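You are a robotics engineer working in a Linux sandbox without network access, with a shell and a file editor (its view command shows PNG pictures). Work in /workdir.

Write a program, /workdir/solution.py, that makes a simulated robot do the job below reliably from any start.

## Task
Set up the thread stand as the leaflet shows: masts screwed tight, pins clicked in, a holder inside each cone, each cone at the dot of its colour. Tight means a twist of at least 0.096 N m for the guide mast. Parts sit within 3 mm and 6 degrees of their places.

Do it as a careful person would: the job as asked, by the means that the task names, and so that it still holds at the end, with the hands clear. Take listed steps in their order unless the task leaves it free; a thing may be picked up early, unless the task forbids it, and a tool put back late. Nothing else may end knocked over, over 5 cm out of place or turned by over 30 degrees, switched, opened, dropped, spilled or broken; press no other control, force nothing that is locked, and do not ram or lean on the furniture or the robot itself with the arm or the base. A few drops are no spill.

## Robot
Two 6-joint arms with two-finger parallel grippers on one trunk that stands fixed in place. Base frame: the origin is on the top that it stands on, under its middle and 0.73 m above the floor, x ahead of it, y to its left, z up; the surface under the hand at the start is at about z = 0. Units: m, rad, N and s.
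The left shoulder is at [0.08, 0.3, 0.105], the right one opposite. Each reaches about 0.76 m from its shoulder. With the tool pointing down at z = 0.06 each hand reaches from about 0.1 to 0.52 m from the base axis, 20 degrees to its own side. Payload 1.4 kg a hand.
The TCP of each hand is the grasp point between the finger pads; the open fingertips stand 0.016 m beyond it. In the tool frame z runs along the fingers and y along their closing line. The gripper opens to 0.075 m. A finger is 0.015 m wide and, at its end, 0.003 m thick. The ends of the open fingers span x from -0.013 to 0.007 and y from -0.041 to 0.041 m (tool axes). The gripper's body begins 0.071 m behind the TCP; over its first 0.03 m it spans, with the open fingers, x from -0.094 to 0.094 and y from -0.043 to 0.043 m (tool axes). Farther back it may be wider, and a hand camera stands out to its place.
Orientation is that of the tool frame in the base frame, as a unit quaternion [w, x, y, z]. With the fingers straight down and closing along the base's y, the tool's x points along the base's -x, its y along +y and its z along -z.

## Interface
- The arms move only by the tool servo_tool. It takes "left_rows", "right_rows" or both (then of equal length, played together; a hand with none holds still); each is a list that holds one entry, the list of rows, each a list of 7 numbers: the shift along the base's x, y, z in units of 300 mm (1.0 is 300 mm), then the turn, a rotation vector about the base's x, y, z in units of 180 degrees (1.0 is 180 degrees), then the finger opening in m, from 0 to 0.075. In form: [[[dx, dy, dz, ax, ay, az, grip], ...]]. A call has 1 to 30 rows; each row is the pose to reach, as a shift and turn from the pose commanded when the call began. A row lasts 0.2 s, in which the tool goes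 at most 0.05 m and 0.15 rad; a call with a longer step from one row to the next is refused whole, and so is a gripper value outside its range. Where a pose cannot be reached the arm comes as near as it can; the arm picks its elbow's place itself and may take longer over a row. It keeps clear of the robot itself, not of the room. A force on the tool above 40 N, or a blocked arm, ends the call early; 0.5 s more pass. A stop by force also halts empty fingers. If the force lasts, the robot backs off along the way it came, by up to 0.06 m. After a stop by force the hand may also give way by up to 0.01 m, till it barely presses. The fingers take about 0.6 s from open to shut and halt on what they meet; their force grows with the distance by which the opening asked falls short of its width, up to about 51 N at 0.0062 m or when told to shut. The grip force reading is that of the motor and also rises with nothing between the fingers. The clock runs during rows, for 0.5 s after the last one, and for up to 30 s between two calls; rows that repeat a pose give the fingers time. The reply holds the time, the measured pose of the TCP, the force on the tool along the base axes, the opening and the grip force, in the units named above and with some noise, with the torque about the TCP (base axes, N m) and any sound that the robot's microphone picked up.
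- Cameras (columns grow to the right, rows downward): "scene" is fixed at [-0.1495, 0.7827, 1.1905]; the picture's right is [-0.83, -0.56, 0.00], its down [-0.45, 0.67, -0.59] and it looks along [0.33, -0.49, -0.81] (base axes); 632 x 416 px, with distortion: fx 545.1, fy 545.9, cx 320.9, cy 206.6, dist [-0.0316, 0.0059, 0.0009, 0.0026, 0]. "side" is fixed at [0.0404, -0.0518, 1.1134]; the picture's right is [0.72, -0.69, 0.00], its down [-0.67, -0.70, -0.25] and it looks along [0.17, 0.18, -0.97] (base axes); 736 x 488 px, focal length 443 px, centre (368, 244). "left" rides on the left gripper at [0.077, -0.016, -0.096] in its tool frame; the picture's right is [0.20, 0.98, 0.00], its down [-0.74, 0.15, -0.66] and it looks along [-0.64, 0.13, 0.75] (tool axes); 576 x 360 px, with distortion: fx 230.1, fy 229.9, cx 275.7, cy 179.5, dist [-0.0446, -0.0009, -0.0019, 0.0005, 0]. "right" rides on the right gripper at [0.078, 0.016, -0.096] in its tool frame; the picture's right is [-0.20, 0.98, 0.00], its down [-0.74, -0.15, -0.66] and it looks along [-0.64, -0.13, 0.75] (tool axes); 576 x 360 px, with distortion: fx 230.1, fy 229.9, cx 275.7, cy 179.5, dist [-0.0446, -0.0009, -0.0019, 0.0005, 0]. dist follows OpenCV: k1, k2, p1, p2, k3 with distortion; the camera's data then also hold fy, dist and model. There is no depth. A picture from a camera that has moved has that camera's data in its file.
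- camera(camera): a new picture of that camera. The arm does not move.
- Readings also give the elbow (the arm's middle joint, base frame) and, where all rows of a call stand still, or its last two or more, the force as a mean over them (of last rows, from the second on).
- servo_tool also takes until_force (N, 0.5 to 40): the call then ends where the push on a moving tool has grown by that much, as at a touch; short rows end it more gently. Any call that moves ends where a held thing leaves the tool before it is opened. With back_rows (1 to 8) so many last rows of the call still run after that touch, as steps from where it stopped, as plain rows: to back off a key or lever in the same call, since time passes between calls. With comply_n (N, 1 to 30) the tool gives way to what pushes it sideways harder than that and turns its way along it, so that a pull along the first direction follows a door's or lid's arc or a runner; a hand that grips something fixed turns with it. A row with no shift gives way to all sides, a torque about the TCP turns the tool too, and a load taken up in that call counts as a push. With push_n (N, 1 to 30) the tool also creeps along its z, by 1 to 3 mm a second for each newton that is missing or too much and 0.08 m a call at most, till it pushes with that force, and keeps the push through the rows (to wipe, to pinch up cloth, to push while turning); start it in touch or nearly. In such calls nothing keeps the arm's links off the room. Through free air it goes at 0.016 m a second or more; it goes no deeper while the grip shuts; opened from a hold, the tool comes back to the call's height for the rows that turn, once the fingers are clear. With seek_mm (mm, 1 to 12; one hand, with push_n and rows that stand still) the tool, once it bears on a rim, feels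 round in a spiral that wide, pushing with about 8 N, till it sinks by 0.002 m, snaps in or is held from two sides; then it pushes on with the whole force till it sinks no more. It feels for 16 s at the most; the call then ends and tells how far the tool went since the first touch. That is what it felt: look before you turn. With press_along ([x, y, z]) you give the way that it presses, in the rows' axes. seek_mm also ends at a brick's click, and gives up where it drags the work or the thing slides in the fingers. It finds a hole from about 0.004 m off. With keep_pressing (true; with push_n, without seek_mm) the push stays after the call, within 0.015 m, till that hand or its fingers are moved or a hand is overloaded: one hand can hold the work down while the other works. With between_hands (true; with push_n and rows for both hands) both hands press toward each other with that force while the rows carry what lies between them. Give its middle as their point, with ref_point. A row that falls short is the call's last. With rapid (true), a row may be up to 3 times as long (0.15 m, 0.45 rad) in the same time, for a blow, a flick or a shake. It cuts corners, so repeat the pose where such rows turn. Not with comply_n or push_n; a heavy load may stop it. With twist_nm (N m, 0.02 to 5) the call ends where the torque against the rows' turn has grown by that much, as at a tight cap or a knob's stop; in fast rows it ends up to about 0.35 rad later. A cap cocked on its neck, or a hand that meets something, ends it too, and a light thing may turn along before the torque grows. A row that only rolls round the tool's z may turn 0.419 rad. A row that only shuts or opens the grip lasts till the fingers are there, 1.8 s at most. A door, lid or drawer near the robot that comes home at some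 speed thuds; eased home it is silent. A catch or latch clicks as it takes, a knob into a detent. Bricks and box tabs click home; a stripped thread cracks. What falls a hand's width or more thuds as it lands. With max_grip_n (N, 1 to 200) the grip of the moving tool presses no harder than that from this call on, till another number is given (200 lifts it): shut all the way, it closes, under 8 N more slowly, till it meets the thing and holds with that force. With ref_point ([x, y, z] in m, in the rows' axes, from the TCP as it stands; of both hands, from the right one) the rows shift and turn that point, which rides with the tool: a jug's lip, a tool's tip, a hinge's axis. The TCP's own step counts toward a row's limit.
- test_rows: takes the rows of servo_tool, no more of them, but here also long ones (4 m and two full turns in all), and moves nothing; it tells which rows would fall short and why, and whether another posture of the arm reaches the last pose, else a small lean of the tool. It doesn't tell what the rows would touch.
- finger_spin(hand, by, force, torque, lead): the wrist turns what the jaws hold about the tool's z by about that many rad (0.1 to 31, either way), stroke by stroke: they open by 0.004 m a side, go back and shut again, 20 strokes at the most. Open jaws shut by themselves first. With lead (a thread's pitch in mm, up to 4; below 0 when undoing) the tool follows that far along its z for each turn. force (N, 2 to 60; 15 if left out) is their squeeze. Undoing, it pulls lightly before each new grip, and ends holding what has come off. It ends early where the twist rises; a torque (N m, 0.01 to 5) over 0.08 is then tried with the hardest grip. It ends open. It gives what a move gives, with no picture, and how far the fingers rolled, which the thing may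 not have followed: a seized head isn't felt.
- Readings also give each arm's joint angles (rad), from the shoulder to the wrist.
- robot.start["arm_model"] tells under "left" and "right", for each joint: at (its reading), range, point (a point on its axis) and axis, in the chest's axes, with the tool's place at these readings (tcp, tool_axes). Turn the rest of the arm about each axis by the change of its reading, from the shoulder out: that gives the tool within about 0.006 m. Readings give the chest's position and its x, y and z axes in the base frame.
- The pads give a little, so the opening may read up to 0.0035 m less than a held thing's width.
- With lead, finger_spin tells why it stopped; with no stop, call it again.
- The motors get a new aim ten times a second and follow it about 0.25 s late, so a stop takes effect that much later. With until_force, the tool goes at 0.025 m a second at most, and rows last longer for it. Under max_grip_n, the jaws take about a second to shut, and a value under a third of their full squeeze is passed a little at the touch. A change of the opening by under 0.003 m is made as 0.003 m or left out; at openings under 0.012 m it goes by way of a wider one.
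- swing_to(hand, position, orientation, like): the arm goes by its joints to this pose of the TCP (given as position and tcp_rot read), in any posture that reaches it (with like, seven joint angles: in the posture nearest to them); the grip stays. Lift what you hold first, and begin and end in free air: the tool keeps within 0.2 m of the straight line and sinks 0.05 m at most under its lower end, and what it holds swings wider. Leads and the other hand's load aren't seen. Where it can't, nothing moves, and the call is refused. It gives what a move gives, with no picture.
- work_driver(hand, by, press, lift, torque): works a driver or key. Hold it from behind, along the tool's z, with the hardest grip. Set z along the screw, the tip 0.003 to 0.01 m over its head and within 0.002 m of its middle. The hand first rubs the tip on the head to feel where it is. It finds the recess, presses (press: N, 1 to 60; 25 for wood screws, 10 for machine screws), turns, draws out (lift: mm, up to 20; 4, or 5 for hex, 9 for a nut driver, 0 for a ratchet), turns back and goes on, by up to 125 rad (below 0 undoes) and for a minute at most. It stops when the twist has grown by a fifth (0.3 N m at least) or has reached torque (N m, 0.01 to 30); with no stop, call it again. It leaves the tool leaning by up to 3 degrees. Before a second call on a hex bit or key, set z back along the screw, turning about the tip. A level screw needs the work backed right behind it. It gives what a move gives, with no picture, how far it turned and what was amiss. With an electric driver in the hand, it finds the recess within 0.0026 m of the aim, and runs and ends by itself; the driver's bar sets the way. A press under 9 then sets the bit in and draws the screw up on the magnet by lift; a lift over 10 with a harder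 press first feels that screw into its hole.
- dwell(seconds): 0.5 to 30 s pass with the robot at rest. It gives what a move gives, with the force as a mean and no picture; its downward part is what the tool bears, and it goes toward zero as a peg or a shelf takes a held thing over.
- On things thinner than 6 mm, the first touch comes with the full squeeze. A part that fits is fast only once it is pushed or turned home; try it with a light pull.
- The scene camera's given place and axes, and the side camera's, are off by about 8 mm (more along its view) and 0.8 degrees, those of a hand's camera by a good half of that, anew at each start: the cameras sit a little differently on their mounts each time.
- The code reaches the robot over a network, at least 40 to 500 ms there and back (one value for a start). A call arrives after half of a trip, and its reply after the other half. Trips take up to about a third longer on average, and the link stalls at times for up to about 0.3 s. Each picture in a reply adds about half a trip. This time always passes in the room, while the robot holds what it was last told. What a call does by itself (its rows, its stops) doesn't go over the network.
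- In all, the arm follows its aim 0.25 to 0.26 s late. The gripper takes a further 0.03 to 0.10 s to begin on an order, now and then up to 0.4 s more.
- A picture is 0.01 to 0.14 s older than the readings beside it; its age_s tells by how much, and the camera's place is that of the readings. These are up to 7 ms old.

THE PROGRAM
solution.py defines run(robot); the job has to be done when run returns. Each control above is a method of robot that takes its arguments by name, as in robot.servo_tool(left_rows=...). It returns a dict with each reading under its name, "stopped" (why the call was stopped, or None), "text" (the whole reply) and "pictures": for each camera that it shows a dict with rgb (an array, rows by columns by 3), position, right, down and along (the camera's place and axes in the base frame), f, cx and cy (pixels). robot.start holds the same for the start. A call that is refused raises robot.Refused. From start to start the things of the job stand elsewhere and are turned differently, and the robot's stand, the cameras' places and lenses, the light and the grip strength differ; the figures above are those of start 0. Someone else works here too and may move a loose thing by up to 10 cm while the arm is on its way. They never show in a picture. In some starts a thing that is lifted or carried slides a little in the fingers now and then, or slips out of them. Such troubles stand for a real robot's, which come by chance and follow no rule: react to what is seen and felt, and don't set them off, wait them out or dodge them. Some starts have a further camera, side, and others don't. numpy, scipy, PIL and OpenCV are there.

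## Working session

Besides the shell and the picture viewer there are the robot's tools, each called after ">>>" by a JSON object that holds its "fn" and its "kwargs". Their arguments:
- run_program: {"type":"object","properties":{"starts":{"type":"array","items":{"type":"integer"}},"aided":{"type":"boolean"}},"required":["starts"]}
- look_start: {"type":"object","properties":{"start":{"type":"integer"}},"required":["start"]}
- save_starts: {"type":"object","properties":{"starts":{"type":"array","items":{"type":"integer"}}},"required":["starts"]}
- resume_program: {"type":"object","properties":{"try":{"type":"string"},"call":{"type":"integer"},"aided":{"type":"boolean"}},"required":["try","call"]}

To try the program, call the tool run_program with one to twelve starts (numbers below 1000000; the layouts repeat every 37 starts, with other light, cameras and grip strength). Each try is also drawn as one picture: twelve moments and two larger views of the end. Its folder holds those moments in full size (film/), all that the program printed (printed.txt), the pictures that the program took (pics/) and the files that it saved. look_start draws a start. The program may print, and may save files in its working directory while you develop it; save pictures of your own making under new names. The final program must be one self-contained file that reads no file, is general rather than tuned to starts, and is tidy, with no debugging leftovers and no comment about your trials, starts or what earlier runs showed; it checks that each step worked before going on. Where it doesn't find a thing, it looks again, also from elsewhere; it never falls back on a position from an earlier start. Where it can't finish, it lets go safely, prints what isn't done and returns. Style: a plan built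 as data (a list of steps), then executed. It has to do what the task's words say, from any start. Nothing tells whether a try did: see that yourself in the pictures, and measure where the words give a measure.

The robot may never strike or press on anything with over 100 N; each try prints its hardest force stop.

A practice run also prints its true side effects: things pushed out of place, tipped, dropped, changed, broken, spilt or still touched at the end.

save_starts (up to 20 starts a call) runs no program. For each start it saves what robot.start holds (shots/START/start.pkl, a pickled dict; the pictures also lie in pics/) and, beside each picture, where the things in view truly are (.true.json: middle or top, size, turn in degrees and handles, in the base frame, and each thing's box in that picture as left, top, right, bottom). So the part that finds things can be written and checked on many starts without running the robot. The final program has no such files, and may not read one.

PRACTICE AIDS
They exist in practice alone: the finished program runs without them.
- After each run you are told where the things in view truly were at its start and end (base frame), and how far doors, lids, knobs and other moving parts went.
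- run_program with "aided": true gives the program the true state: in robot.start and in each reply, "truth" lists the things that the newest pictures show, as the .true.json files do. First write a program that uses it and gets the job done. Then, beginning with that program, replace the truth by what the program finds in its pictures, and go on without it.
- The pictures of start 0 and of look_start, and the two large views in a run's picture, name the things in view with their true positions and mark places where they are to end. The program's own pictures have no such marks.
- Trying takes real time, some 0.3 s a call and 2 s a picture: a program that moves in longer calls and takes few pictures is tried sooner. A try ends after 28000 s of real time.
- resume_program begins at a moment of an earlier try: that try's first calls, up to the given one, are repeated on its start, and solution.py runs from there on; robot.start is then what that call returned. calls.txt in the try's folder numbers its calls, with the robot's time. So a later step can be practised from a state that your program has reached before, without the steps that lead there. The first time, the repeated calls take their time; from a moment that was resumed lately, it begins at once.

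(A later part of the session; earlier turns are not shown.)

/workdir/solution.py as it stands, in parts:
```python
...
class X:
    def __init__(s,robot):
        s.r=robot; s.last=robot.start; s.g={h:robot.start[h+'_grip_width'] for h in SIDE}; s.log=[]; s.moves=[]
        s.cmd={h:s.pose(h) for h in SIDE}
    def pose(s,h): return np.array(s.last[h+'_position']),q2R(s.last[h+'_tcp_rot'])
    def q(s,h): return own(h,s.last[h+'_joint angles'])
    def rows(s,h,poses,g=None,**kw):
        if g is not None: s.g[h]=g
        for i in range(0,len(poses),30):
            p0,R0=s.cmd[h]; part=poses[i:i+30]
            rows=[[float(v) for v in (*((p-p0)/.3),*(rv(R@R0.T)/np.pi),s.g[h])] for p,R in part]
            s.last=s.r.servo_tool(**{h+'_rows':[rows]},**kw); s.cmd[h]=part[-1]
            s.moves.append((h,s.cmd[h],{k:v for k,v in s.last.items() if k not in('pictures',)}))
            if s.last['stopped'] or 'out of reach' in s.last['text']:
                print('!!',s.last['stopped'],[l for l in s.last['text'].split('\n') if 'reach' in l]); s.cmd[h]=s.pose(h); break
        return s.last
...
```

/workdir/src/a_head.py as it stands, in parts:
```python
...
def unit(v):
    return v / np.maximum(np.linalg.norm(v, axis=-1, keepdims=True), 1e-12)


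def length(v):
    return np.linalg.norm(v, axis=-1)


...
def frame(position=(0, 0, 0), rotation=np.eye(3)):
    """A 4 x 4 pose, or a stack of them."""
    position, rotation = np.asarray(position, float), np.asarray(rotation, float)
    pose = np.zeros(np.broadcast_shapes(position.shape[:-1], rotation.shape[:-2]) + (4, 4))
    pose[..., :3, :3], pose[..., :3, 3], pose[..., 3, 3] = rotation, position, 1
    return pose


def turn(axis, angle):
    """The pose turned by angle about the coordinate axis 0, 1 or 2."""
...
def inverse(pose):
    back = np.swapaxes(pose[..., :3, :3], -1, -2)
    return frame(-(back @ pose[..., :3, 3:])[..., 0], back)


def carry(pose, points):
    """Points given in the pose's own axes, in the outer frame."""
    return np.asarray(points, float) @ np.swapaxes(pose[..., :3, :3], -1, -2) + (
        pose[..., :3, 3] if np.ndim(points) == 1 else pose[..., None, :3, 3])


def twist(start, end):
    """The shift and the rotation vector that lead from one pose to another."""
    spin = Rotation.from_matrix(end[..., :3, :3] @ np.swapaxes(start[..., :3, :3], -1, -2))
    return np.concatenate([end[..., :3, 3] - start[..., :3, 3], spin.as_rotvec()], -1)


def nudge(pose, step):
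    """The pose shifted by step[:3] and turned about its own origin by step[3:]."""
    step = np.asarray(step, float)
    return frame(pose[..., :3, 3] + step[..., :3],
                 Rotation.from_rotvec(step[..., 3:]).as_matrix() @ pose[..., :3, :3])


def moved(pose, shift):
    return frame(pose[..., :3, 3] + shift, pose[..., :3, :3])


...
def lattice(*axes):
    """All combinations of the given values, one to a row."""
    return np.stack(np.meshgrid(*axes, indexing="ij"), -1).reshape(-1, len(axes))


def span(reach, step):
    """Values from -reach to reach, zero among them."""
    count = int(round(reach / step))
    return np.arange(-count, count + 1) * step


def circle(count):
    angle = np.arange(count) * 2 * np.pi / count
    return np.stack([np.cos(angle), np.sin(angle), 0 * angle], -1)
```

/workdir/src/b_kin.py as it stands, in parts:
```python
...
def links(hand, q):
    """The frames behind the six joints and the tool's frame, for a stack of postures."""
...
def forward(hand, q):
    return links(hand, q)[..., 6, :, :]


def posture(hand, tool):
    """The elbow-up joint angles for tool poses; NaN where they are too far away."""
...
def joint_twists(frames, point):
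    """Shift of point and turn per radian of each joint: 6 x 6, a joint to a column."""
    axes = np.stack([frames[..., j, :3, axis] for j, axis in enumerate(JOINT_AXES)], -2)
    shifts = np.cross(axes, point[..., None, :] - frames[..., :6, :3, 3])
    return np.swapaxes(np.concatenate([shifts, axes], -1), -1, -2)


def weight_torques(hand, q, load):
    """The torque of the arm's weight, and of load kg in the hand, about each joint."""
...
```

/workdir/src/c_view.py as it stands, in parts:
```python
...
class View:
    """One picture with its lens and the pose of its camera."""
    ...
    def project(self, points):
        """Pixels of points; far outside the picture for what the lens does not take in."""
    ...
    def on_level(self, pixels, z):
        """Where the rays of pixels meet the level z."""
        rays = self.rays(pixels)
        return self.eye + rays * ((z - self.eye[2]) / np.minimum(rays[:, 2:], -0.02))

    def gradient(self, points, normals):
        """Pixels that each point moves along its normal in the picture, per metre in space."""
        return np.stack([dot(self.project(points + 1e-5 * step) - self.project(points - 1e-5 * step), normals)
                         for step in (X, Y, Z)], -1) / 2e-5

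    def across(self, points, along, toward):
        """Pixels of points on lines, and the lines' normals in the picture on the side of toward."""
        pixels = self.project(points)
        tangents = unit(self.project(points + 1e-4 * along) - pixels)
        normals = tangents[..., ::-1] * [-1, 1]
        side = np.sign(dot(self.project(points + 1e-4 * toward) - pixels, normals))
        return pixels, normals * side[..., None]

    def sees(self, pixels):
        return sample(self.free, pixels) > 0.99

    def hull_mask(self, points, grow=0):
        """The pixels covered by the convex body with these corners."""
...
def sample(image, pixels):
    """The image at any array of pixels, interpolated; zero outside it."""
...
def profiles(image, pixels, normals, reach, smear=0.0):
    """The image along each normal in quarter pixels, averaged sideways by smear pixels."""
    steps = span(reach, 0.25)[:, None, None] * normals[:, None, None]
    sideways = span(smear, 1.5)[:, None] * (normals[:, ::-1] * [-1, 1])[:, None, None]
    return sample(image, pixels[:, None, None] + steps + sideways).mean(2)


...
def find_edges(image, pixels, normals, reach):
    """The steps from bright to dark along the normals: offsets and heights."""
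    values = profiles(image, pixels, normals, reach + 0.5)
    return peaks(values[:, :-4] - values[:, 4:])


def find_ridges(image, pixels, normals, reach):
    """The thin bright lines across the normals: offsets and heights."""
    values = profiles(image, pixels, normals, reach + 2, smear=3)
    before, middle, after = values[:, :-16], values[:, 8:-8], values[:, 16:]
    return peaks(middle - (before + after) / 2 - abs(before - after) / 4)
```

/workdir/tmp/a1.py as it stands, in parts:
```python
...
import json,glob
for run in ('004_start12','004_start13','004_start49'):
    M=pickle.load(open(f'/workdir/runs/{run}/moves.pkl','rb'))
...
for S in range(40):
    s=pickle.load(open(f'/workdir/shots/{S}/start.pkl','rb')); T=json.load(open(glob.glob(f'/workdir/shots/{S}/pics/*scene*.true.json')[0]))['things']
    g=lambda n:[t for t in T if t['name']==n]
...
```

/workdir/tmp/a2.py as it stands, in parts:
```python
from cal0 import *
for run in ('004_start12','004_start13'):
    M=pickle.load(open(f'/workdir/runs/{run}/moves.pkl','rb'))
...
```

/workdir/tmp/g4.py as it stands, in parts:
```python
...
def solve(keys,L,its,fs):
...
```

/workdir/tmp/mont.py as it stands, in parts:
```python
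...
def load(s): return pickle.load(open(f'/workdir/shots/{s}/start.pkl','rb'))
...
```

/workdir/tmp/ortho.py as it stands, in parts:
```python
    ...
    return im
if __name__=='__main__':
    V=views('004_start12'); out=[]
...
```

View /workdir/tmp/m.png

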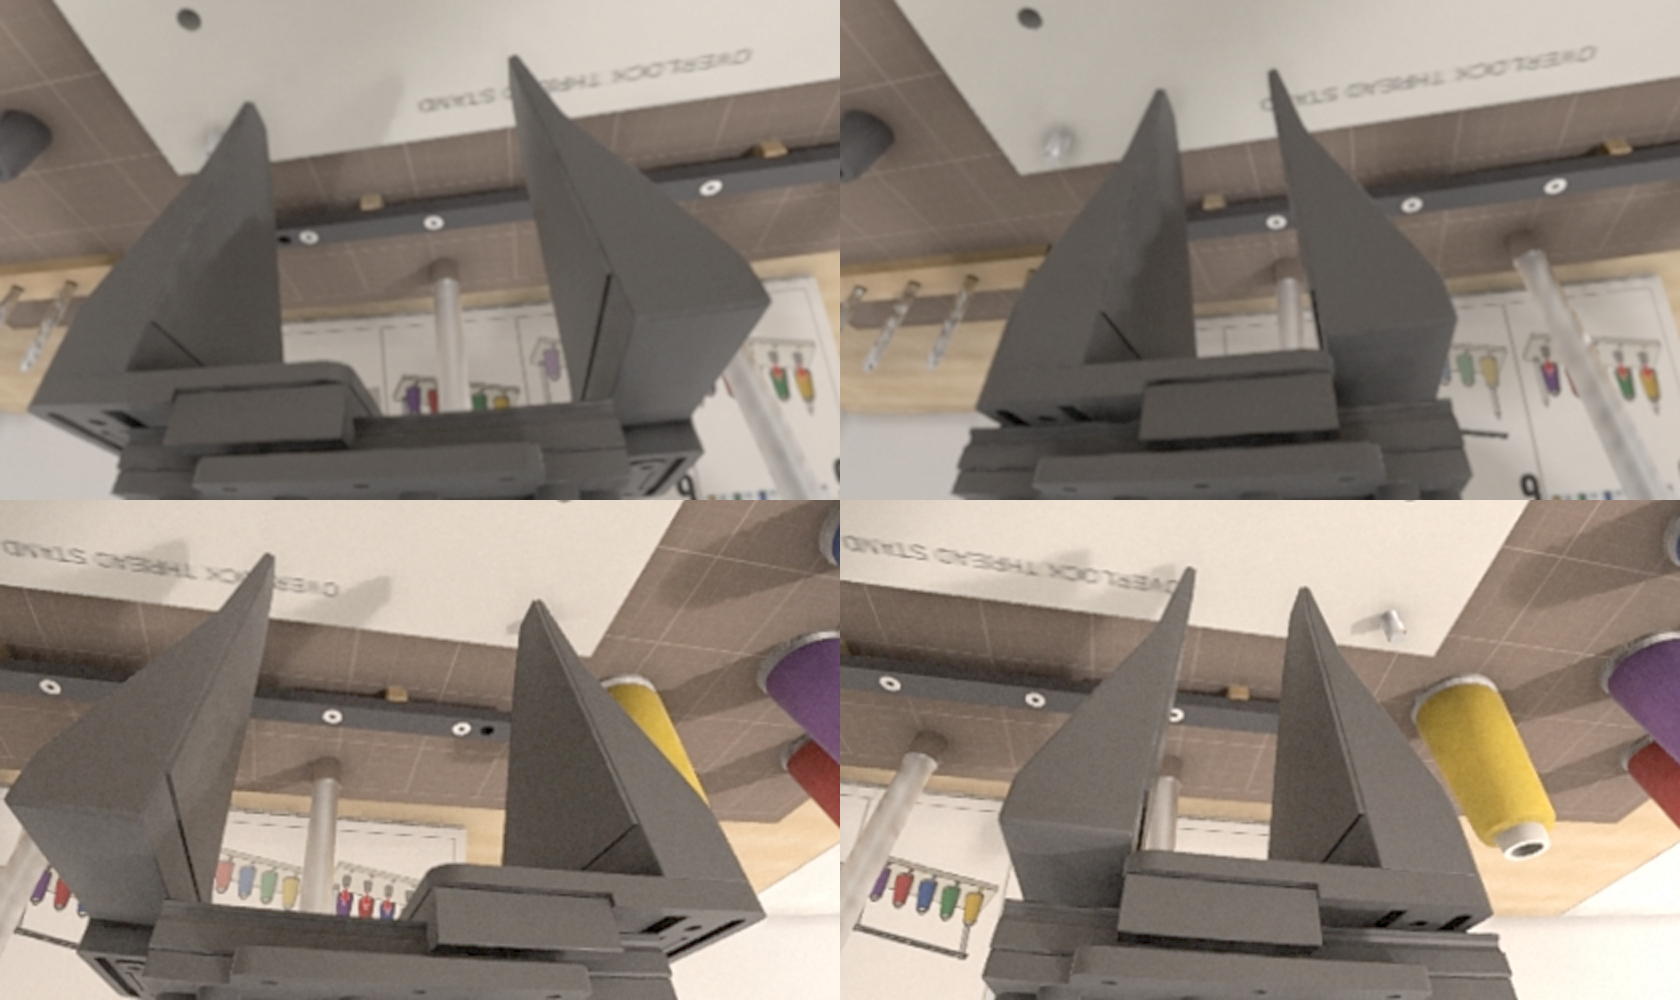

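```bash
cd /workdir; cat > src/d_model.py <<'E'
# ---------------------------------------------------------------- the plate, the mat and the hand
# The plate's frame lies in the middle of its top, x toward the studs. The mat's lies in its middle.

MAT_TOP, MAT_HALF, MAT_GRID = 0.009, np.array([0.165, 0.44]), 0.05
PLATE_TOP, PLATE_HALF = 0.027, np.array([0.06, 0.18])
STATIONS = np.arange(-2, 3) * 0.068
DOTS = np.array([[-0.04885, y, 0.0002] for y in STATIONS])
HOLES = np.array([[-0.0119, y, -0.00015] for y in STATIONS])
DOT_RADIUS, HOLE_RADIUS = 0.00665, 0.00407
STUDS = np.array([[0.045, y, 0] for y in (-0.15, 0.15)])
OPEN = 0.075

# A finger in the tool's frame, y counted from its pad: level z, front x, back x, thickness.
FINGER = np.array([[16, 5, -7, 3], [0, 5, -25, 7], [-20, 5, -42, 13], [-40, 5, -68, 25], [-50, 5, -95, 32],
                   [-66, 5, -95, 32]]) * MM
# The outline of a fingertip as the hand's camera sees it, from the pad's back to the outer side.
FINGERTIP = np.array([[-20, 0, 4], [-7, 0, 16], [5, 0, 16], [5, 3, 16], [5, 7, 0]]) * MM


@dataclass
class Marks:
    """Points on the lines of a body, with the lines' direction and the way across them."""
    points: np.ndarray
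    along: np.ndarray
    across: np.ndarray

    def __add__(self, other):
        return Marks(np.r_[self.points, other.points], np.r_[self.along, other.along],
                     np.r_[self.across, other.across])

    def where(self, keep):
        return Marks(self.points[keep], self.along[keep], self.across[keep])

    def at(self, pose):
        return Marks(carry(pose, self.points), self.along @ pose[:3, :3].T, self.across @ pose[:3, :3].T)


def join(marks):
    first, *rest = marks
    return sum(rest, first)


def line_marks(start, end, across, pitch, trim=0.0):
    start, end = np.asarray(start, float), np.asarray(end, float)
    along, size = unit(end - start), length(end - start)
    count = max(1, int((size - 2 * trim) / pitch))
    places = trim + (np.arange(count) + 0.5) * (size - 2 * trim) / count
    return Marks(start + places[:, None] * along, np.tile(along, (count, 1)), np.tile(across, (count, 1)))


def ring_marks(middles, radius, count=16):
    """Circles, the way across pointing inward."""
    ring = circle(count)
    return join(Marks(middle + radius * ring, np.cross(Z, ring), -ring) for middle in middles)


def rectangle_marks(half, pitch, z=0.0):
    """A rectangle's sides, the way across pointing outward."""
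    corners = np.array([[1, -1, 0], [1, 1, 0], [-1, 1, 0], [-1, -1, 0]]) * np.r_[half, 0] + z * Z
    return join(line_marks(a, b, unit(np.cross(b - a, Z)), pitch, 3 * MM)
                for a, b in zip(corners, np.roll(corners, -1, 0)))


def box_corners(low, high):
    return lattice(*zip(low, high))


PLATE_PRINT = ring_marks(DOTS, DOT_RADIUS)
PLATE_BORES = ring_marks(HOLES, HOLE_RADIUS)
PLATE_OUTLINE = rectangle_marks(PLATE_HALF, 5 * MM)
MAT_LINES = join([line_marks([x, -0.43, 0], [x, 0.43, 0], X, 0.01) for x in span(0.15, MAT_GRID)]
                 + [line_marks([-0.15, y, 0], [0.15, y, 0], Y, 0.01) for y in np.arange(18) * MAT_GRID - 0.4253])


def fingertip_marks(opening):
    marks = []
    for side in (1, -1):
        outline = (FINGERTIP + Y * opening / 2) * [1, side, 1]
        inward = np.array([Y * side, Y * side, -Z, -Y * side])
        marks += [line_marks(a, b, way, 1.2 * MM, 1.2 * MM) for a, b, way in zip(outline, outline[1:], inward)]
    return join(marks)


def hand_hulls(opening):
    """Convex pieces that make up what the hand's own camera sees of the hand."""
    pieces = [box_corners([-0.095, -0.062, -0.088], [0.014, 0.062, -0.054])]
    for side, pair in itertools.product((1, -1), zip(FINGER, FINGER[1:])):
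        pieces.append(np.concatenate([box_corners([back, opening / 2, z], [front, opening / 2 + thick, z])
                                      for z, front, back, thick in pair]) * [1, side, 1])
    return pieces


def level_pose(x, y, yaw, z):
    return moved(turn(2, yaw), np.stack(np.broadcast_arrays(x, y, z), -1))


def within(pose, half, points, margin=0.0):
    """Whether points lie over the rectangle with this pose and half size."""
    return (abs(carry(inverse(pose), points)[..., :2]) < half + margin).all(-1)


# ---------------------------------------------------------------- where the hands truly are

@dataclass
class Stance:
    """An arm as read: joint angles, the way each joint last moved, the load and the opening."""
    q: np.ndarray
    heading: np.ndarray
    load: float = 0.0
    opening: float = OPEN


# What makes an arm's readings wrong: usual value and spread, joint by joint.
ARM_ERRORS = {
    "offset": (0, 0.025),
    "sag": (np.array([0, 0, 0, 0, 0, 0]) * 1e-3, np.array([0.1, 5, 5, 20, 20, 20]) * 1e-3),
    "slack": (np.array([-2, -1, -0.3, -0.6, -1.5, -1.5]) * 1e-3, 1.5e-3),
    "local": (0, np.array([0.8, 0.8, 0.8, 1.5, 1.5, 1.5]) * 1e-3),
    "mount": (0, [0.004] * 3 + [0.008] * 3),
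}
LOCAL_RANGE = 0.3


class Locator:
    """One Kalman filter for the poses of the mat and the plate and for the errors of both arms."""

    def __init__(self, mounts):
        self.mounts = mounts
        blocks = {"mat": (np.zeros(3), 0.1), "plate": (np.zeros(3), 0.1)}
        blocks.update({(hand, name): (np.zeros(6) + usual, spread)
                       for hand in HANDS for name, (usual, spread) in ARM_ERRORS.items()})
        ends = np.cumsum([len(usual) for usual, _ in blocks.values()])
        self.at = {key: slice(end - len(blocks[key][0]), end) for key, end in zip(blocks, ends)}
        self.state = np.concatenate([usual for usual, _ in blocks.values()])
        self.cover = np.diag(np.concatenate([0 * usual + spread for usual, spread in blocks.values()]) ** 2)
        self.known = set()
        self.last_seen = {hand: np.zeros(6) for hand in HANDS}

    def __getitem__(self, key):
        return self.state[self.at[key]]

    @property
    def mat(self):
        return level_pose(*self["mat"], MAT_TOP)

    @property
    def plate(self):
        return level_pose(*self["plate"], PLATE_TOP)

    def floor(self, points):
        """The level of what lies under points."""
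        return np.where(within(self.plate, PLATE_HALF, points), PLATE_TOP,
                        np.where(within(self.mat, MAT_HALF, points), MAT_TOP, 0.0))

    def restart(self, body, place):
        """Forget what was known of the mat's or the plate's pose and begin again from place."""
        at = self.at[body]
        self.state[at] = place
        self.cover[at], self.cover[:, at] = 0, 0
        self.loosen(body, 0.05, 0.2)
        self.known.add(body)

    def loosen(self, body, shift, angle):
        self.cover[self.at[body], self.at[body]] += np.diag([shift, shift, angle]) ** 2

    def nearness(self, hand, q):
        return np.exp(-length(q - self.last_seen[hand]) / LOCAL_RANGE)[..., None]

    def causes(self, hand, stance):
        """The factor that goes with each kind of joint error."""
        return {"offset": np.ones(6), "sag": weight_torques(hand, stance.q, stance.load), "slack": stance.heading,
                "local": self.nearness(hand, stance.q) * np.ones(6)}

    def joint_error(self, hand, stance):
        return sum(factor * self[hand, name] for name, factor in self.causes(hand, stance).items())

    def true_joints(self, hand, stance):
        return stance.q + self.joint_error(hand, stance)

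    def mount(self, hand):
        return nudge(self.mounts[hand], self[hand, "mount"])

    def camera(self, hand, stance):
        return forward(hand, self.true_joints(hand, stance)) @ self.mount(hand)

    def arrive(self, hand, q):
        """Let the error that belongs to one posture fade on the way to another."""
        at, keep = self.at[hand, "local"], 0.95 * self.nearness(hand, q)
        self.state[at] *= keep
        self.cover[at] *= keep
        self.cover[:, at] *= keep
        self.cover[at, at] += np.diag((1 - keep ** 2) * ARM_ERRORS["local"][1] ** 2)
        self.last_seen[hand] = q

    def levers(self, hand, stance):
        """How the state moves the camera against each body: a twist about the camera per element."""
        frames = links(hand, self.true_joints(hand, stance))
        eye = (frames[6] @ self.mount(hand))[:3, 3]
        levers = {"hand": np.zeros((6, len(self.state)))}
        levers["hand"][:, self.at[hand, "mount"]] = np.kron(np.eye(2), frames[6, :3, :3])
        for body in ("mat", "plate"):
            lever = levers[body] = levers["hand"].copy()
            for name, factor in self.causes(hand, stance).items():
                lever[:, self.at[hand, name]] = joint_twists(frames, eye) * factor
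            swing = np.cross(Z, eye - np.r_[self[body][:2], 0])
            lever[:, self.at[body]] = -np.array([np.r_[X, 0 * X], np.r_[Y, 0 * Y], np.r_[swing, Z]]).T
        return levers

    def fit(self, view, hand, stance, measure, reaches):
        """Correct the state by what measure(reach) finds in the picture.

        It yields a body, points of it, their normals in the picture, the offsets in pixels
        at which they are found, and the spread of those.
        """
        before = self.state.copy()
        for reach in reaches:
            view.pose = self.camera(hand, stance)
            levers = self.levers(hand, stance)
            slopes, misses, spreads = [np.zeros((0, len(before)))], [[]], [[]]
            for body, points, normals, offsets, spread in measure(reach):
                pull = view.gradient(points, normals)
                slopes.append(-np.c_[pull, np.cross(points - view.eye, pull)] @ levers[body])
                misses.append(offsets)
                spreads.append(np.full(len(points), spread))
            slope, miss, spread = np.concatenate(slopes), np.concatenate(misses), np.concatenate(spreads)
            total = miss + slope @ (self.state - before)
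            for scale in (0.5, 0.25, 0.15):
                weight = 1 / (1 + (miss / (scale * reach)) ** 2) ** 2 / spread ** 2
                cover = np.linalg.solve(np.eye(len(before)) + self.cover @ (slope.T * weight) @ slope, self.cover)
                self.state = before + cover @ (slope.T @ (weight * total))
                miss = total - slope @ (self.state - before)
        self.cover = (cover + cover.T) / 2
        view.pose = self.camera(hand, stance)

    def plate_edges(self, view, reach):
        outline = PLATE_OUTLINE.at(self.plate)
        marks = (PLATE_PRINT + PLATE_BORES).at(self.plate) + outline.where(
            dot(view.eye - outline.points, outline.across) < 0)
        pixels, normals = view.across(marks.points, marks.along, marks.across)
        offsets, steps = find_edges(view.whiteness, pixels, normals, reach)
        bright = sample(view.whiteness, pixels + (offsets[:, None] - 2) * normals)
        seen = view.sees(pixels) & (length(marks.points - view.eye) < 0.45)
        good = seen & (steps > 0.12 * bright) & (bright > 0.4 * np.percentile(view.whiteness[::8, ::8], 99))
        view.plate_seen, view.plate_met = seen.sum(), (good & (abs(offsets) < 1)).sum()
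        return "plate", marks.points[good], normals[good], offsets[good], 1.0

    def mat_lines(self, view, reach):
        marks = MAT_LINES.at(self.mat)
        sight = view.eye + (marks.points - view.eye) * (PLATE_TOP - view.eye[2]) / (MAT_TOP - view.eye[2])
        hidden = within(self.plate, PLATE_HALF, sight, 4 * MM) | within(self.plate, PLATE_HALF, marks.points, 4 * MM)
        marks = marks.where(~hidden & view.sees(view.project(marks.points)) & (length(marks.points - view.eye) < 0.38))
        pixels, normals = view.across(marks.points, marks.along, marks.across)
        offsets, heights = find_ridges(view.light, pixels, normals, reach)
        tint = profiles(view.rgb, pixels, normals, 4).reshape(len(pixels), 33, 3)
        good = (heights > 0.04) & (heights < 0.45) & mat_coloured(tint).all(1)
        view.mat_seen, view.mat_met = len(good), (good & (abs(offsets) < 1)).sum()
        return "mat", marks.points[good], normals[good], offsets[good], 1.5

    def fingertips(self, view, hand, stance, reach):
        marks = fingertip_marks(stance.opening).at(view.pose @ inverse(self.mount(hand)))
        pixels, normals = view.across(marks.points, marks.along, marks.across)
        offsets, steps = find_edges(view.whiteness, pixels, normals, reach)
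        behind = view.on_level(pixels - 4 * normals, PLATE_TOP)
        bright = sample(view.whiteness, pixels + (offsets[:, None] - 2.5) * normals)
        good = within(self.plate, PLATE_HALF, behind, -4 * MM) & (steps > 0.15 * bright)
        return "hand", marks.points[good], normals[good], offsets[good], 1.5


def mat_coloured(rgb):
    red, green, blue = np.moveaxis(np.log(rgb + 2), -1, 0)
    return (red - green > 0.08) & (red - green < 0.5) & (abs(green - blue - 0.12) < 0.25) & (green < np.log(150))


def spots_on_white(view):
    """Round dark or coloured spots on a bright ground: their pixels and colours against that ground."""
    ground = cv2.morphologyEx(view.whiteness, cv2.MORPH_CLOSE, cv2.getStructuringElement(cv2.MORPH_ELLIPSE, (41, 41)))
    dark = (view.whiteness < 0.62 * ground) & (ground > 0.5 * np.percentile(view.whiteness, 99))
    count, labels, stats, middles = cv2.connectedComponentsWithStats(dark.astype(np.uint8))
    pixels, tints = [], []
    for label in range(1, count):
        left, top, width, height, area = stats[label]
        if not 8 <= area <= 1500 or not view.sees(middles[label]):
            continue
        rows, columns = np.nonzero(labels[top:top + height, left:left + width] == label)
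        small, large = np.linalg.eigvalsh(np.cov(columns, rows) + np.eye(2) / 12)
        if area < 0.9 * 4 * np.pi * np.sqrt(small * large) or large > 9 * small:
            continue
        around = middles[label] + circle(16)[:, :2] * (np.array([width, height]) * 0.6 + 3)
        pixels.append(middles[label])
        tints.append(np.log(sample(view.rgb, middles[label]) + 2) - np.log(np.median(sample(view.rgb, around), 0) + 2))
    return np.reshape(pixels, (-1, 2)), np.reshape(tints, (-1, 3))


def chroma(log_rgb):
    """A colour without its brightness, as a complex number: its angle is the hue."""
    return log_rgb @ np.exp(2j * np.pi * np.arange(3) / 3)


def match_plate(view, hues):
    """Find the plate's dots and holes anywhere in a picture.

    Gives the plate's place, the points that were found, their pixels and the hues of the
    dots, or None. While hues is None all five dots have to show.
    """
    pixels, tints = spots_on_white(view)
    colours = chroma(tints)
    spots = view.on_level(pixels, PLATE_TOP)[:, :2] @ [1, 1j]
    points = np.r_[DOTS, HOLES]
    model = points[:, :2] @ [1, 1j]
    alike = (abs(colours) > 0.35)[None] == (np.arange(10) < 5)[:, None]
    if hues is not None:
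        alike[:5] &= abs(np.angle(colours[None] / hues[:, None])) < 0.45
    best, most = None, 0
    for (i, a), (j, b) in itertools.combinations(np.argwhere(alike[:5]), 2):
        scale = (spots[b] - spots[a]) / (model[j] - model[i]) if i != j else 0
        if not 0.85 < abs(scale) < 1.18:
            continue
        gaps = np.where(alike, abs((spots[a] + scale * (model - model[i]))[:, None] - spots), 1)
        found = gaps.min(1) < 0.013
        score = np.sum(1 - gaps.min(1)[found] / 0.03)
        if score > most and (found[:5].all() and found[5:].sum() > 2 if hues is None else found.sum() > 2):
            middle, which = spots[a] - scale * model[i], gaps.argmin(1)
            place = [middle.real, middle.imag, np.angle(scale)]
            best, most = (place, points[found], pixels[which[found]], colours[which[:5]]), score
    return best


def match_grid(view, plate):
    """A place of the mat that fits the lines in a picture, up to whole squares, or None."""
    ridge = cv2.GaussianBlur(view.light, (0, 0), 0.7) - cv2.medianBlur(view.light, 5)
    inner = cv2.erode((mat_coloured(view.rgb) & (view.free > 0)).astype(np.uint8), np.ones((7, 7), np.uint8))
    rows, columns = np.nonzero((inner > 0) & (ridge > 0.015))
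    if len(rows) < 200:
        return None
    points = view.on_level(np.c_[columns, rows], MAT_TOP)
    weight = np.minimum(ridge[rows, columns], 0.12) ** 2 * (length(points - view.eye) < 0.35)
    yaws = span(0.5, 0.006)
    local = (points[:, :2] - plate[:2]) @ [1, 1j] * np.exp(-1j * yaws)[:, None]
    waves = np.stack([np.exp(2j * np.pi * part / MAT_GRID) @ weight for part in (local.real, local.imag)], -1)
    best = abs(waves).sum(1).argmax()
    if abs(waves[best]).min() < 0.1 * weight.sum():
        return None
    offset = (np.angle(waves[best]) * MAT_GRID / (2 * np.pi) + [MAT_GRID, 0.4253 % MAT_GRID]) @ [1, 1j]
    offset *= np.exp(1j * yaws[best])
    return [plate[0] + offset.real, plate[1] + offset.imag, yaws[best]]


class Eyes:
    """Takes in the pictures of the hands' cameras and keeps the locator true."""

    def __init__(self, mounts):
        self.locator = Locator(mounts)
        self.hues = None
        self.oriented = set()

    def take_in(self, view, hand, stance, hidden=()):
        """Give the view its true pose. hidden: corners of what the hand holds, in the tool's frame."""
        locator = self.locator
        locator.arrive(hand, stance.q)
        locator.loosen("plate", 0.1 * MM, 0.0005)
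        view.hand, view.pose = hand, locator.camera(hand, stance)
        view.plate_seen = view.plate_met = view.mat_seen = view.mat_met = 0
        tool = view.pose @ inverse(locator.mount(hand))
        for hull in (*hand_hulls(stance.opening), *hidden):
            view.free[view.hull_mask(carry(tool, hull), 4 if hand in self.oriented else 12)] = 0
        if hand not in self.oriented and not self.find_plate(view, hand, stance):
            return
        if "mat" not in locator.known:
            place = match_grid(view, locator["plate"])
            if place is None:
                return
            locator.restart("mat", place)
        self.oriented.add(hand)

        def measure(reach):
            yield locator.plate_edges(view, reach)
            yield locator.mat_lines(view, reach)
            if not hidden and stance.opening > 0.06:
                yield locator.fingertips(view, hand, stance, max(reach, 3))

        state, cover = locator.state.copy(), locator.cover.copy()
        locator.fit(view, hand, stance, measure, (7, 5, 3, 2.5))
        if view.plate_seen > 40 and view.plate_met < 0.3 * view.plate_seen:
            locator.state, locator.cover = state, cover
            locator.fit(view, hand, stance, lambda reach: [locator.mat_lines(view, reach)], (7, 5, 3, 2.5))
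            self.find_plate(view, hand, stance)

    def find_plate(self, view, hand, stance):
        """Look for the plate all over the picture and fit to it."""
        locator = self.locator
        match = match_plate(view, self.hues)
        if match is None:
            return False
        place, points, pixels, colours = match
        if self.hues is None:
            self.hues = colours / abs(colours)
        if "plate" not in locator.known or hand in self.oriented:
            locator.restart("plate", place)

        def spots(reach):
            for normal in np.eye(2):
                true = carry(locator.plate, points)
                yield "plate", true, np.tile(normal, (len(true), 1)), (pixels - view.project(true)) @ normal, 3.0

        locator.fit(view, hand, stance, spots, (200, 50, 20))
        locator.fit(view, hand, stance, lambda reach: [locator.plate_edges(view, reach)], (5, 3))
        return view.plate_met > 0.3 * view.plate_seen


E
cat > build.sh <<'E'
#!/bin/bash
# usage: build.sh [extra dev file]
cd /workdir; cat src/[a-z]_*.py > tmp/lib.py; cat tmp/lib.py "$@" | sed -e :a -e '/^\n*$/{$d;N;ba' -e '}' > solution.py
E
chmod +x build.sh; ./build.sh
cat > tmp/t1.py <<'E'
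import sys,pickle,time; sys.path.insert(0,'/workdir/tmp')
from lib import *
np.set_printoptions(precision=1,suppress=True,linewidth=200)
def rpose(r,h): q=r[h+'_tcp_rot']; return frame(r[h+'_position'],Rotation.from_quat([*q[1:],q[0]]).as_matrix())
def replay(run,S,verbose=True):
    st=pickle.load(open(f'/workdir/shots/{S}/start.pkl','rb')) if S<40 else None
    L=pickle.load(open(f'/workdir/runs/{run}/log.pkl','rb'))
    mounts={h:[inverse(rpose(r['read'],h))@View(r['pictures'][h]).pose for r in L if r['cam']==h][0] for h in HANDS}
    E=Eyes(mounts); out=[]
    for i,r in enumerate(L):
        h=r['cam']; v=View(r['pictures'][h]); q=posture(h,v.pose@inverse(mounts[h])); e=posture(h,frame(*r['cmd'][h]))-q
        s=Stance(q,np.clip(e/.003,-1,1),0,r['read'][h+'_grip_width']); pred=E.locator.camera(h,s); t=time.time(); E.take_in(v,h,s)
        d=twist(pred@inverse(mounts[h]),v.pose@inverse(mounts[h]))*1000; out.append(d)
        if verbose: print(i,h,v.plate_met,v.plate_seen,v.mat_met,v.mat_seen,d,round(time.time()-t,2))
    lo=E.locator; out=np.array(out); print(run,'plate',lo['plate']*1000,'mat',lo['mat']*1000,'innov',np.r_[out[8:26],out[34:]].std(0))
    for h in HANDS:
        print(' ',h,*[f"{n} {lo[h,n]*1000}" for n in('offset','sag','slack','mount')])
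    return E
if __name__=='__main__':
    replay('004_start12',12); replay('004_start13',13,0); replay('004_start49',49,0)
E
python tmp/t1.py
```

```text
0 right 0 0 0 0 [0. 0. 0. 0. 0. 0.] 0.04
1 right 0 0 0 0 [0. 0. 0. 0. 0. 0.] 0.03
2 right 240 240 161 229 [ -0.   -3.8  -3.4 -27.3   0.7   0.7] 0.17
3 right 202 202 181 248 [  1.8   2.9  -0.7  -4.7   1.1 -13.6] 0.03
4 right 236 237 154 245 [ -1.   -0.4  -1.2  -2.8   2.2 -11.6] 0.03
5 right 234 235 150 217 [-1.6  2.7 -0.5 -2.2  2.8  7.2] 0.03
6 right 248 248 114 199 [-0.3  0.2 -0.3 -0.3 -1.7  5. ] 0.03
7 right 234 234 125 223 [ 2.9 -0.9  0.6  1.3 -1.6 -7.6] 0.03
8 right 224 225 146 224 [ 0.2 -0.6 -0.6 -1.1 -0.  -1.5] 0.03
9 right 208 209 83 174 [-0.1  0.1 -0.4 -1.2 -0.7  3.5] 0.03
10 right 219 219 142 231 [-1.   0.9  1.   6.8  0.2  5.1] 0.03
11 right 199 202 147 231 [ 0.5  0.5  0.5  4.  -3.  -3.2] 0.03
12 right 242 242 139 213 [ 0.3  0.1 -0.7 -1.2  0.8 -1.6] 0.03
13 right 254 254 150 189 [-0.3 -0.2 -0.1 -1.1  1.5 -0.3] 0.03
14 right 268 268 97 132 [-0.2 -0.  -0.4 -0.7  1.4  0. ] 0.03
15 right 253 253 76 77 [-0.7  0.3 -0.7 -2.2  5.2  2.5] 0.03
16 right 271 271 84 88 [-1.   0.4  0.4  2.7  0.8  2.3] 0.03
17 right 240 240 95 100 [-0.3  0.  -0.4 -0.3  2.1  0.8] 0.03
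18 right 239 239 180 237 [ 0.1 -0.9 -0.9 -5.2 -1.5 -3.3] 0.03
19 right 232 232 143 230 [-0.5 -0.2 -0.8 -2.8  1.   1.4] 0.04
20 right 206 208 121 182 [-1.2 -0.4 -1.  -4.   2.   0.6] 0.03
21 right 234 234 142 229 [-1.8  0.8  0.1 -0.2  1.1  4.3] 0.03
22 right 249 249 117 168 [-1.5  0.  -0.6 -2.9 -0.1  1.9] 0.03
23 right 251 251 131 151 [-2.7  1.1 -0.4 -1.4  3.8  5.9] 0.03
24 right 268 268 44 90 [-0.2  0.2  0.1  1.2  0.8  1.2] 0.03
25 right 287 287 203 278 [ 1.7 -0.7  0.9  3.5 -4.9 -8.9] 0.04
26 left 236 236 200 255 [-7.2  9.7 -1.  31.8 38.6  3.2] 0.09
27 left 274 274 120 158 [-1.4  3.3 -0.8 10.8 -1.7  4.3] 0.03
28 left 236 236 154 182 [-0.1  1.  -0.5  1.9 -3.2 -0.3] 0.03
29 left 264 264 153 196 [ 0.3 -1.5  0.3 -3.2  0.3 -5.8] 0.03
30 left 252 252 161 204 [ 0.1  0.2 -0.2  1.8 -0.4 -1.1] 0.04
31 left 257 257 179 227 [ 0.8 -0.4  0.5 -0.5 -1.2 -4.6] 0.04
32 left 267 267 91 122 [-0.4 -0.2  0.1 -2.  -0.8 -1.2] 0.04
33 left 253 253 127 173 [-0.3  1.   0.1  1.2 -2.9  5.9] 0.03
34 left 263 263 154 214 [-0.6 -0.7  0.3 -5.   0.1 -1.6] 0.04
35 left 239 239 140 162 [-0.3  0.1  0.3 -0.3 -0.  -0.9] 0.03
36 left 220 220 178 240 [-0.6 -0.2  0.3 -2.   1.3  0.3] 0.04
37 left 237 237 151 183 [ 0.1 -0.4  0.3 -0.6 -1.3 -0.2] 0.04
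38 left 221 221 166 258 [-0.4 -0.2 -0.1 -0.1  0.7 -1.4] 0.04
39 left 194 195 170 231 [-0.3  0.  -0.2  1.9  1.2 -1.8] 0.04
40 left 225 225 157 228 [-0.1  0.2  0.   1.4 -0.  -0.5] 0.04
41 left 274 274 42 49 [-0.4 -0.2 -0.1 -0.2  1.3 -1.6] 0.03
42 left 266 266 67 68 [ 0.2  0.5 -0.1  2.2 -1.6  0.6] 0.03
43 left 263 263 143 180 [ 0.1  0.  -0.6  1.3  0.3 -0.8] 0.04
44 left 244 244 175 216 [ 0.7 -0.4  0.1 -1.8 -3.2 -1.8] 0.04
45 left 224 225 160 178 [ 0.2 -0.3  0.2 -1.3 -1.6 -1.3] 0.04
46 left 244 245 153 223 [ 0.1  0.7 -0.3  3.1 -0.1  0.4] 0.04
47 left 273 273 98 113 [-0.2 -0.3 -0.3  0.   0.5 -2.4] 0.03
48 left 247 247 79 113 [-0.   0.6 -0.4  3.3 -0.6 -1. ] 0.04
49 left 231 232 134 173 [-0.1 -0.5 -0.1 -0.9  0.6 -2.2] 0.04
50 left 218 218 89 109 [-0.4  0.4 -0.3  2.7  1.5 -1.3] 0.03
51 left 238 239 130 210 [ 0.7 -0.4  0.6 -1.2 -3.6 -1.2] 0.03
004_start12 plate [281.9  44.4  24.2] mat [341.9  45.7  23.2] innov [0.8 0.5 0.5 2.5 1.9 2.6]
  left offset [ 14.9 -11.4   2.3  51.5  17.4  -4.2] sag [ 0.   1.   1.7 13.5 19.3 -0. ] slack [-3.2 -1.1 -0.2 -0.3 -1.4 -1.2] mount [-1.2 -1.2  3.8  5.4 -8.2  7.3]
  right offset [ 23.6  -6.1  -0.7  13.  -17.5 -16.8] sag [ 0.   1.8  0.3 11.7 -8.6 -0. ] slack [-2.2 -2.1 -1.1 -0.6 -2.1 -0.9] mount [-0.7  5.   2.4  2.5 -6.1  4.9]
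004_start13 plate [296.   91.7   4.7] mat [355.8  91.8   4.8] innov [0.6 0.4 0.3 2.2 1.6 2.1]
  left offset [ 13.4  -5.3 -29.7  -8.  -21.8 -44.3] sag [ 0.   1.1  4.1  9.9 31.3 -0. ] slack [-2.1 -1.2 -0.6 -0.8 -1.  -0.9] mount [ 7.4 -7.7  1.5  1.  -3.1 11.3]
  right offset [ 10.4   8.  -27.  -13.4 -30.9 -15.1] sag [0.  0.1 2.5 4.7 0.8 0. ] slack [-1.9 -1.  -0.3 -0.7 -1.3 -1.6] mount [-8.7 -4.6  5.6 -6.4 -1.   5.5]
004_start49 plate [282.   45.8  25.2] mat [340.7  97.   24.8] innov [0.4 0.6 0.4 2.5 2.  2. ]
  left offset [ 15.3 -11.9   6.   46.3  16.3  -6.2] sag [ 0.   1.   2.1 13.4 21.9 -0. ] slack [-3.1 -1.2 -0.3 -1.2 -2.4 -3.3] mount [-3.8  0.7  8.6  1.8 -8.  -0.5]
  right offset [ 24.8   3.  -25.9  19.7 -12.8 -20.4] sag [ 0.   1.3  2.7 14.5 -1.3  0. ] slack [-2.5 -1.4 -0.2 -1.7 -2.2 -3. ] mount [ 5.9  1.3 -3.8  0.6  0.2 -5.6]
```

```bash
cd /workdir; cat > tmp/t2.py <<'E'
from t1 import *
import lib
lib.ARM_ERRORS['local']=(0,np.ones(6)*.012); lib.LOCAL_RANGE=1e-3
lib.Locator.fingertips=lambda s,v,h,st,r:('hand',np.zeros((0,3)),np.zeros((0,2)),np.zeros(0),1)
def poses(run):
    L=pickle.load(open(f'/workdir/runs/{run}/log.pkl','rb'))
    mounts={h:[inverse(rpose(r['read'],h))@View(r['pictures'][h]).pose for r in L if r['cam']==h][0] for h in HANDS}
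    E=Eyes(mounts); out=[]
    for rep in range(2):
      for i,r in enumerate(L):
        h=r['cam']; v=View(r['pictures'][h]); c0=v.pose.copy(); q=posture(h,v.pose@inverse(mounts[h])); e=posture(h,frame(*r['cmd'][h]))-q
        s=Stance(q,np.clip(e/.003,-1,1),0,r['read'][h+'_grip_width']); E.take_in(v,h,s)
        if rep and v.plate_met>100 and v.mat_met>70: out.append(dict(h=h,q=q,e=e,c0=c0,c=inverse(E.locator.plate)@v.pose,mount=mounts[h],i=i))
    return out
D={}
for run,b in(('004_start12',[.29,.04,.027]),('004_start13',[.29,.09,.027]),('004_start49',[.29,.04,.027])):
    D[run]=poses(run)
    for o in D[run]: o['c']=moved(o['c'],b)
pickle.dump(D,open('/workdir/tmp/cal5.pkl','wb'))
E
cat > tmp/t3.py <<'E'
from t1 import *
D=pickle.load(open('/workdir/tmp/cal5.pkl','rb'))
def design(h,o):
    F=links(h,o['q']); p=F[6,:3,3]; R=F[6,:3,:3]; J=joint_twists(F,p); tw=lambda a,c:np.r_[np.cross(a,p-c),a]; P=F[:,:3,3]; e=o['e']; d={}
    d['off']=(J,.025); d['flex']=(J*weight_torques(h,o['q'],0),[.005,.005,.005,.02,.02,.02]); d['sgn']=(J*np.clip(e/.003,-1,1),.003); d['lin']=(J*e,.3)
    d['cam']=(np.array([np.r_[a,0,0,0] for a in R.T]+[tw(a,o['c0'][:3,3]) for a in R.T]).T,[.005]*3+[.01]*3)
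    d['basep']=(np.eye(6)[:,:2],.01);d['basez']=(np.eye(6)[:,2:3],.004); d['baser']=(np.array([tw(a,P[0]) for a in np.eye(3)[:2]]).T,.01)
    d['len']=(np.array([np.r_[unit(P[i+1]-P[i]),0,0,0] for i in range(4)]).T,.002)
    d['scale']=(J*(o['q']-[0,.2,1.5,1.2,0,0]),.01)
    t=twist(o['c0'],o['c']); y=np.r_[t[:3]+np.cross(t[3:],p-o['c0'][:3,3]),t[3:]]
    return d,y
S={(run,h):[design(h,o) for o in A if o['h']==h] for run,A in D.items() for h in HANDS}
W=np.array([1/.0004]*3+[1/.0015]*3)
def loo(use,show=()):
    E=[]
    for key,V in S.items():
        sg=np.concatenate([np.broadcast_to(V[0][0][k][1],V[0][0][k][0].shape[1]) for k in use])
        A=np.array([np.hstack([d[k][0] for k in use])*sg*W[:,None] for d,y in V]); B=np.array([y*W for d,y in V])
        H=np.einsum('nij,nik->jk',A,A)+np.eye(len(sg)); g=np.einsum('nij,ni->j',A,B)
        for x,y in zip(A,B): E.append((y-x@np.linalg.solve(H-x.T@x,g-x.T@y))/W)
        if show:
            th=np.linalg.solve(H,g)*sg; sd=np.sqrt(np.diag(np.linalg.inv(H)))*sg; i=0; print(' ',key[0][-2:],key[1][0],end=' '); s2=''
            for k in use:
                n=V[0][0][k][0].shape[1]
                if k in show: print(k,(th[i:i+n]*1000).round(1),end=' '); s2+=f'{k} {sd[i:i+n]*1000} '
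                i+=n
            print()
    if show: print('   sd',s2)
    E=np.array(E); print(use[2:],list((E.std(0)*1000).round(2).tolist()))
b=['off','cam','basep']
for u in ([],['sgn'],['flex','sgn'],['flex','lin'],['flex','sgn','lin'],['flex','sgn','basez'],['flex','sgn','baser'],['flex','sgn','basez','baser'],['flex','sgn','len'],['flex','sgn','scale'],['flex','sgn','scale','len','basez','baser']): loo(b+u)
loo(b+['flex','sgn','basez','baser'],['off','flex','sgn','basep','basez','baser'])
E
python tmp/t2.py; python tmp/t3.py
```

```text
['basep'] [0.95, 0.89, 0.79, 3.87, 2.54, 3.85]
['basep', 'sgn'] [0.86, 0.72, 0.69, 3.24, 1.99, 2.47]
['basep', 'flex', 'sgn'] [0.61, 0.65, 0.58, 2.31, 1.92, 2.44]
['basep', 'flex', 'lin'] [0.66, 0.64, 0.59, 2.31, 1.84, 2.34]
['basep', 'flex', 'sgn', 'lin'] [0.65, 0.63, 0.59, 2.4, 1.91, 2.45]
['basep', 'flex', 'sgn', 'basez'] [0.58, 0.67, 0.57, 2.35, 1.84, 2.43]
['basep', 'flex', 'sgn', 'baser'] [0.49, 0.5, 0.25, 1.19, 1.48, 1.74]
['basep', 'flex', 'sgn', 'basez', 'baser'] [0.48, 0.49, 0.25, 1.19, 1.43, 1.74]
['basep', 'flex', 'sgn', 'len'] [0.62, 0.61, 0.55, 2.31, 1.9, 2.43]
['basep', 'flex', 'sgn', 'scale'] [0.6, 0.62, 0.55, 2.38, 1.87, 2.46]
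['basep', 'flex', 'sgn', 'scale', 'len', 'basez', 'baser'] [0.49, 0.49, 0.25, 1.25, 1.36, 1.66]
  12 l off [-8.6  3.   7.4 52.7  9.9 -7.3] basep [15.   2.7] flex [ 0.   0.6  0.6  8.7 21.4 -0. ] sgn [-3.3 -0.9 -0.3 -0.4 -1.3 -1.5] basez [-3.1] baser [ -2.2 -17.1] 
  12 r off [  0.    6.1   9.6  12.9  -2.2 -23.5] basep [2.4 0.2] flex [ 0.   1.1 -0.9  8.5  2.  -0. ] sgn [-2.  -1.1 -0.5 -0.5 -1.8 -0.8] basez [-1.5] baser [ -4.2 -19.4] 
  13 l off [  9.6   8.9 -10.5 -18.8 -31.  -43.8] basep [-4.4  1.3] flex [ 0.   0.4  2.5  6.5 22.2 -0. ] sgn [-2.5 -0.6 -0.3 -0.2 -1.  -0.9] basez [-1.2] baser [  1.8 -17.9] 
  13 r off [  5.1  -1.7   3.8 -22.  -23.3 -18.1] basep [-5.4  0.7] flex [ 0.   0.7 -0.   4.3  6.6  0. ] sgn [-2.1 -0.8 -0.3 -0.5 -1.5 -1.6] basez [-0.8] baser [ -1.5 -10.2] 
  49 l off [-8.3 -2.2 12.5 49.5 11.6 -5.6] basep [14.8 -0.1] flex [ 0.   0.8  0.7 11.6 18.4 -0. ] sgn [-3.1 -1.4 -0.  -1.5 -2.4 -3.6] basez [-3.] baser [ -3.  -13.1] 
  49 r off [  0.7   8.7   0.   11.3  -3.3 -17.6] basep [ 2.4 -0.9] flex [ 0.   1.   0.  12.6  5.1  0. ] sgn [-2.4 -1.2 -0.5 -1.5 -2.  -3.3] basez [-0.2] baser [ -4.9 -16.2] 
   sd off [ 1.5  4.  10.3  3.   1.5  9.1] basep [0.8 0.5] flex [ 5.   0.2  1.6  2.3 12.4 20. ] sgn [0.2 0.3 0.2 0.3 0.3 0.3] basez [1.] baser [2.2 2.1] 
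['basep', 'flex', 'sgn', 'basez', 'baser'] [0.48, 0.49, 0.25, 1.19, 1.43, 1.74]
```

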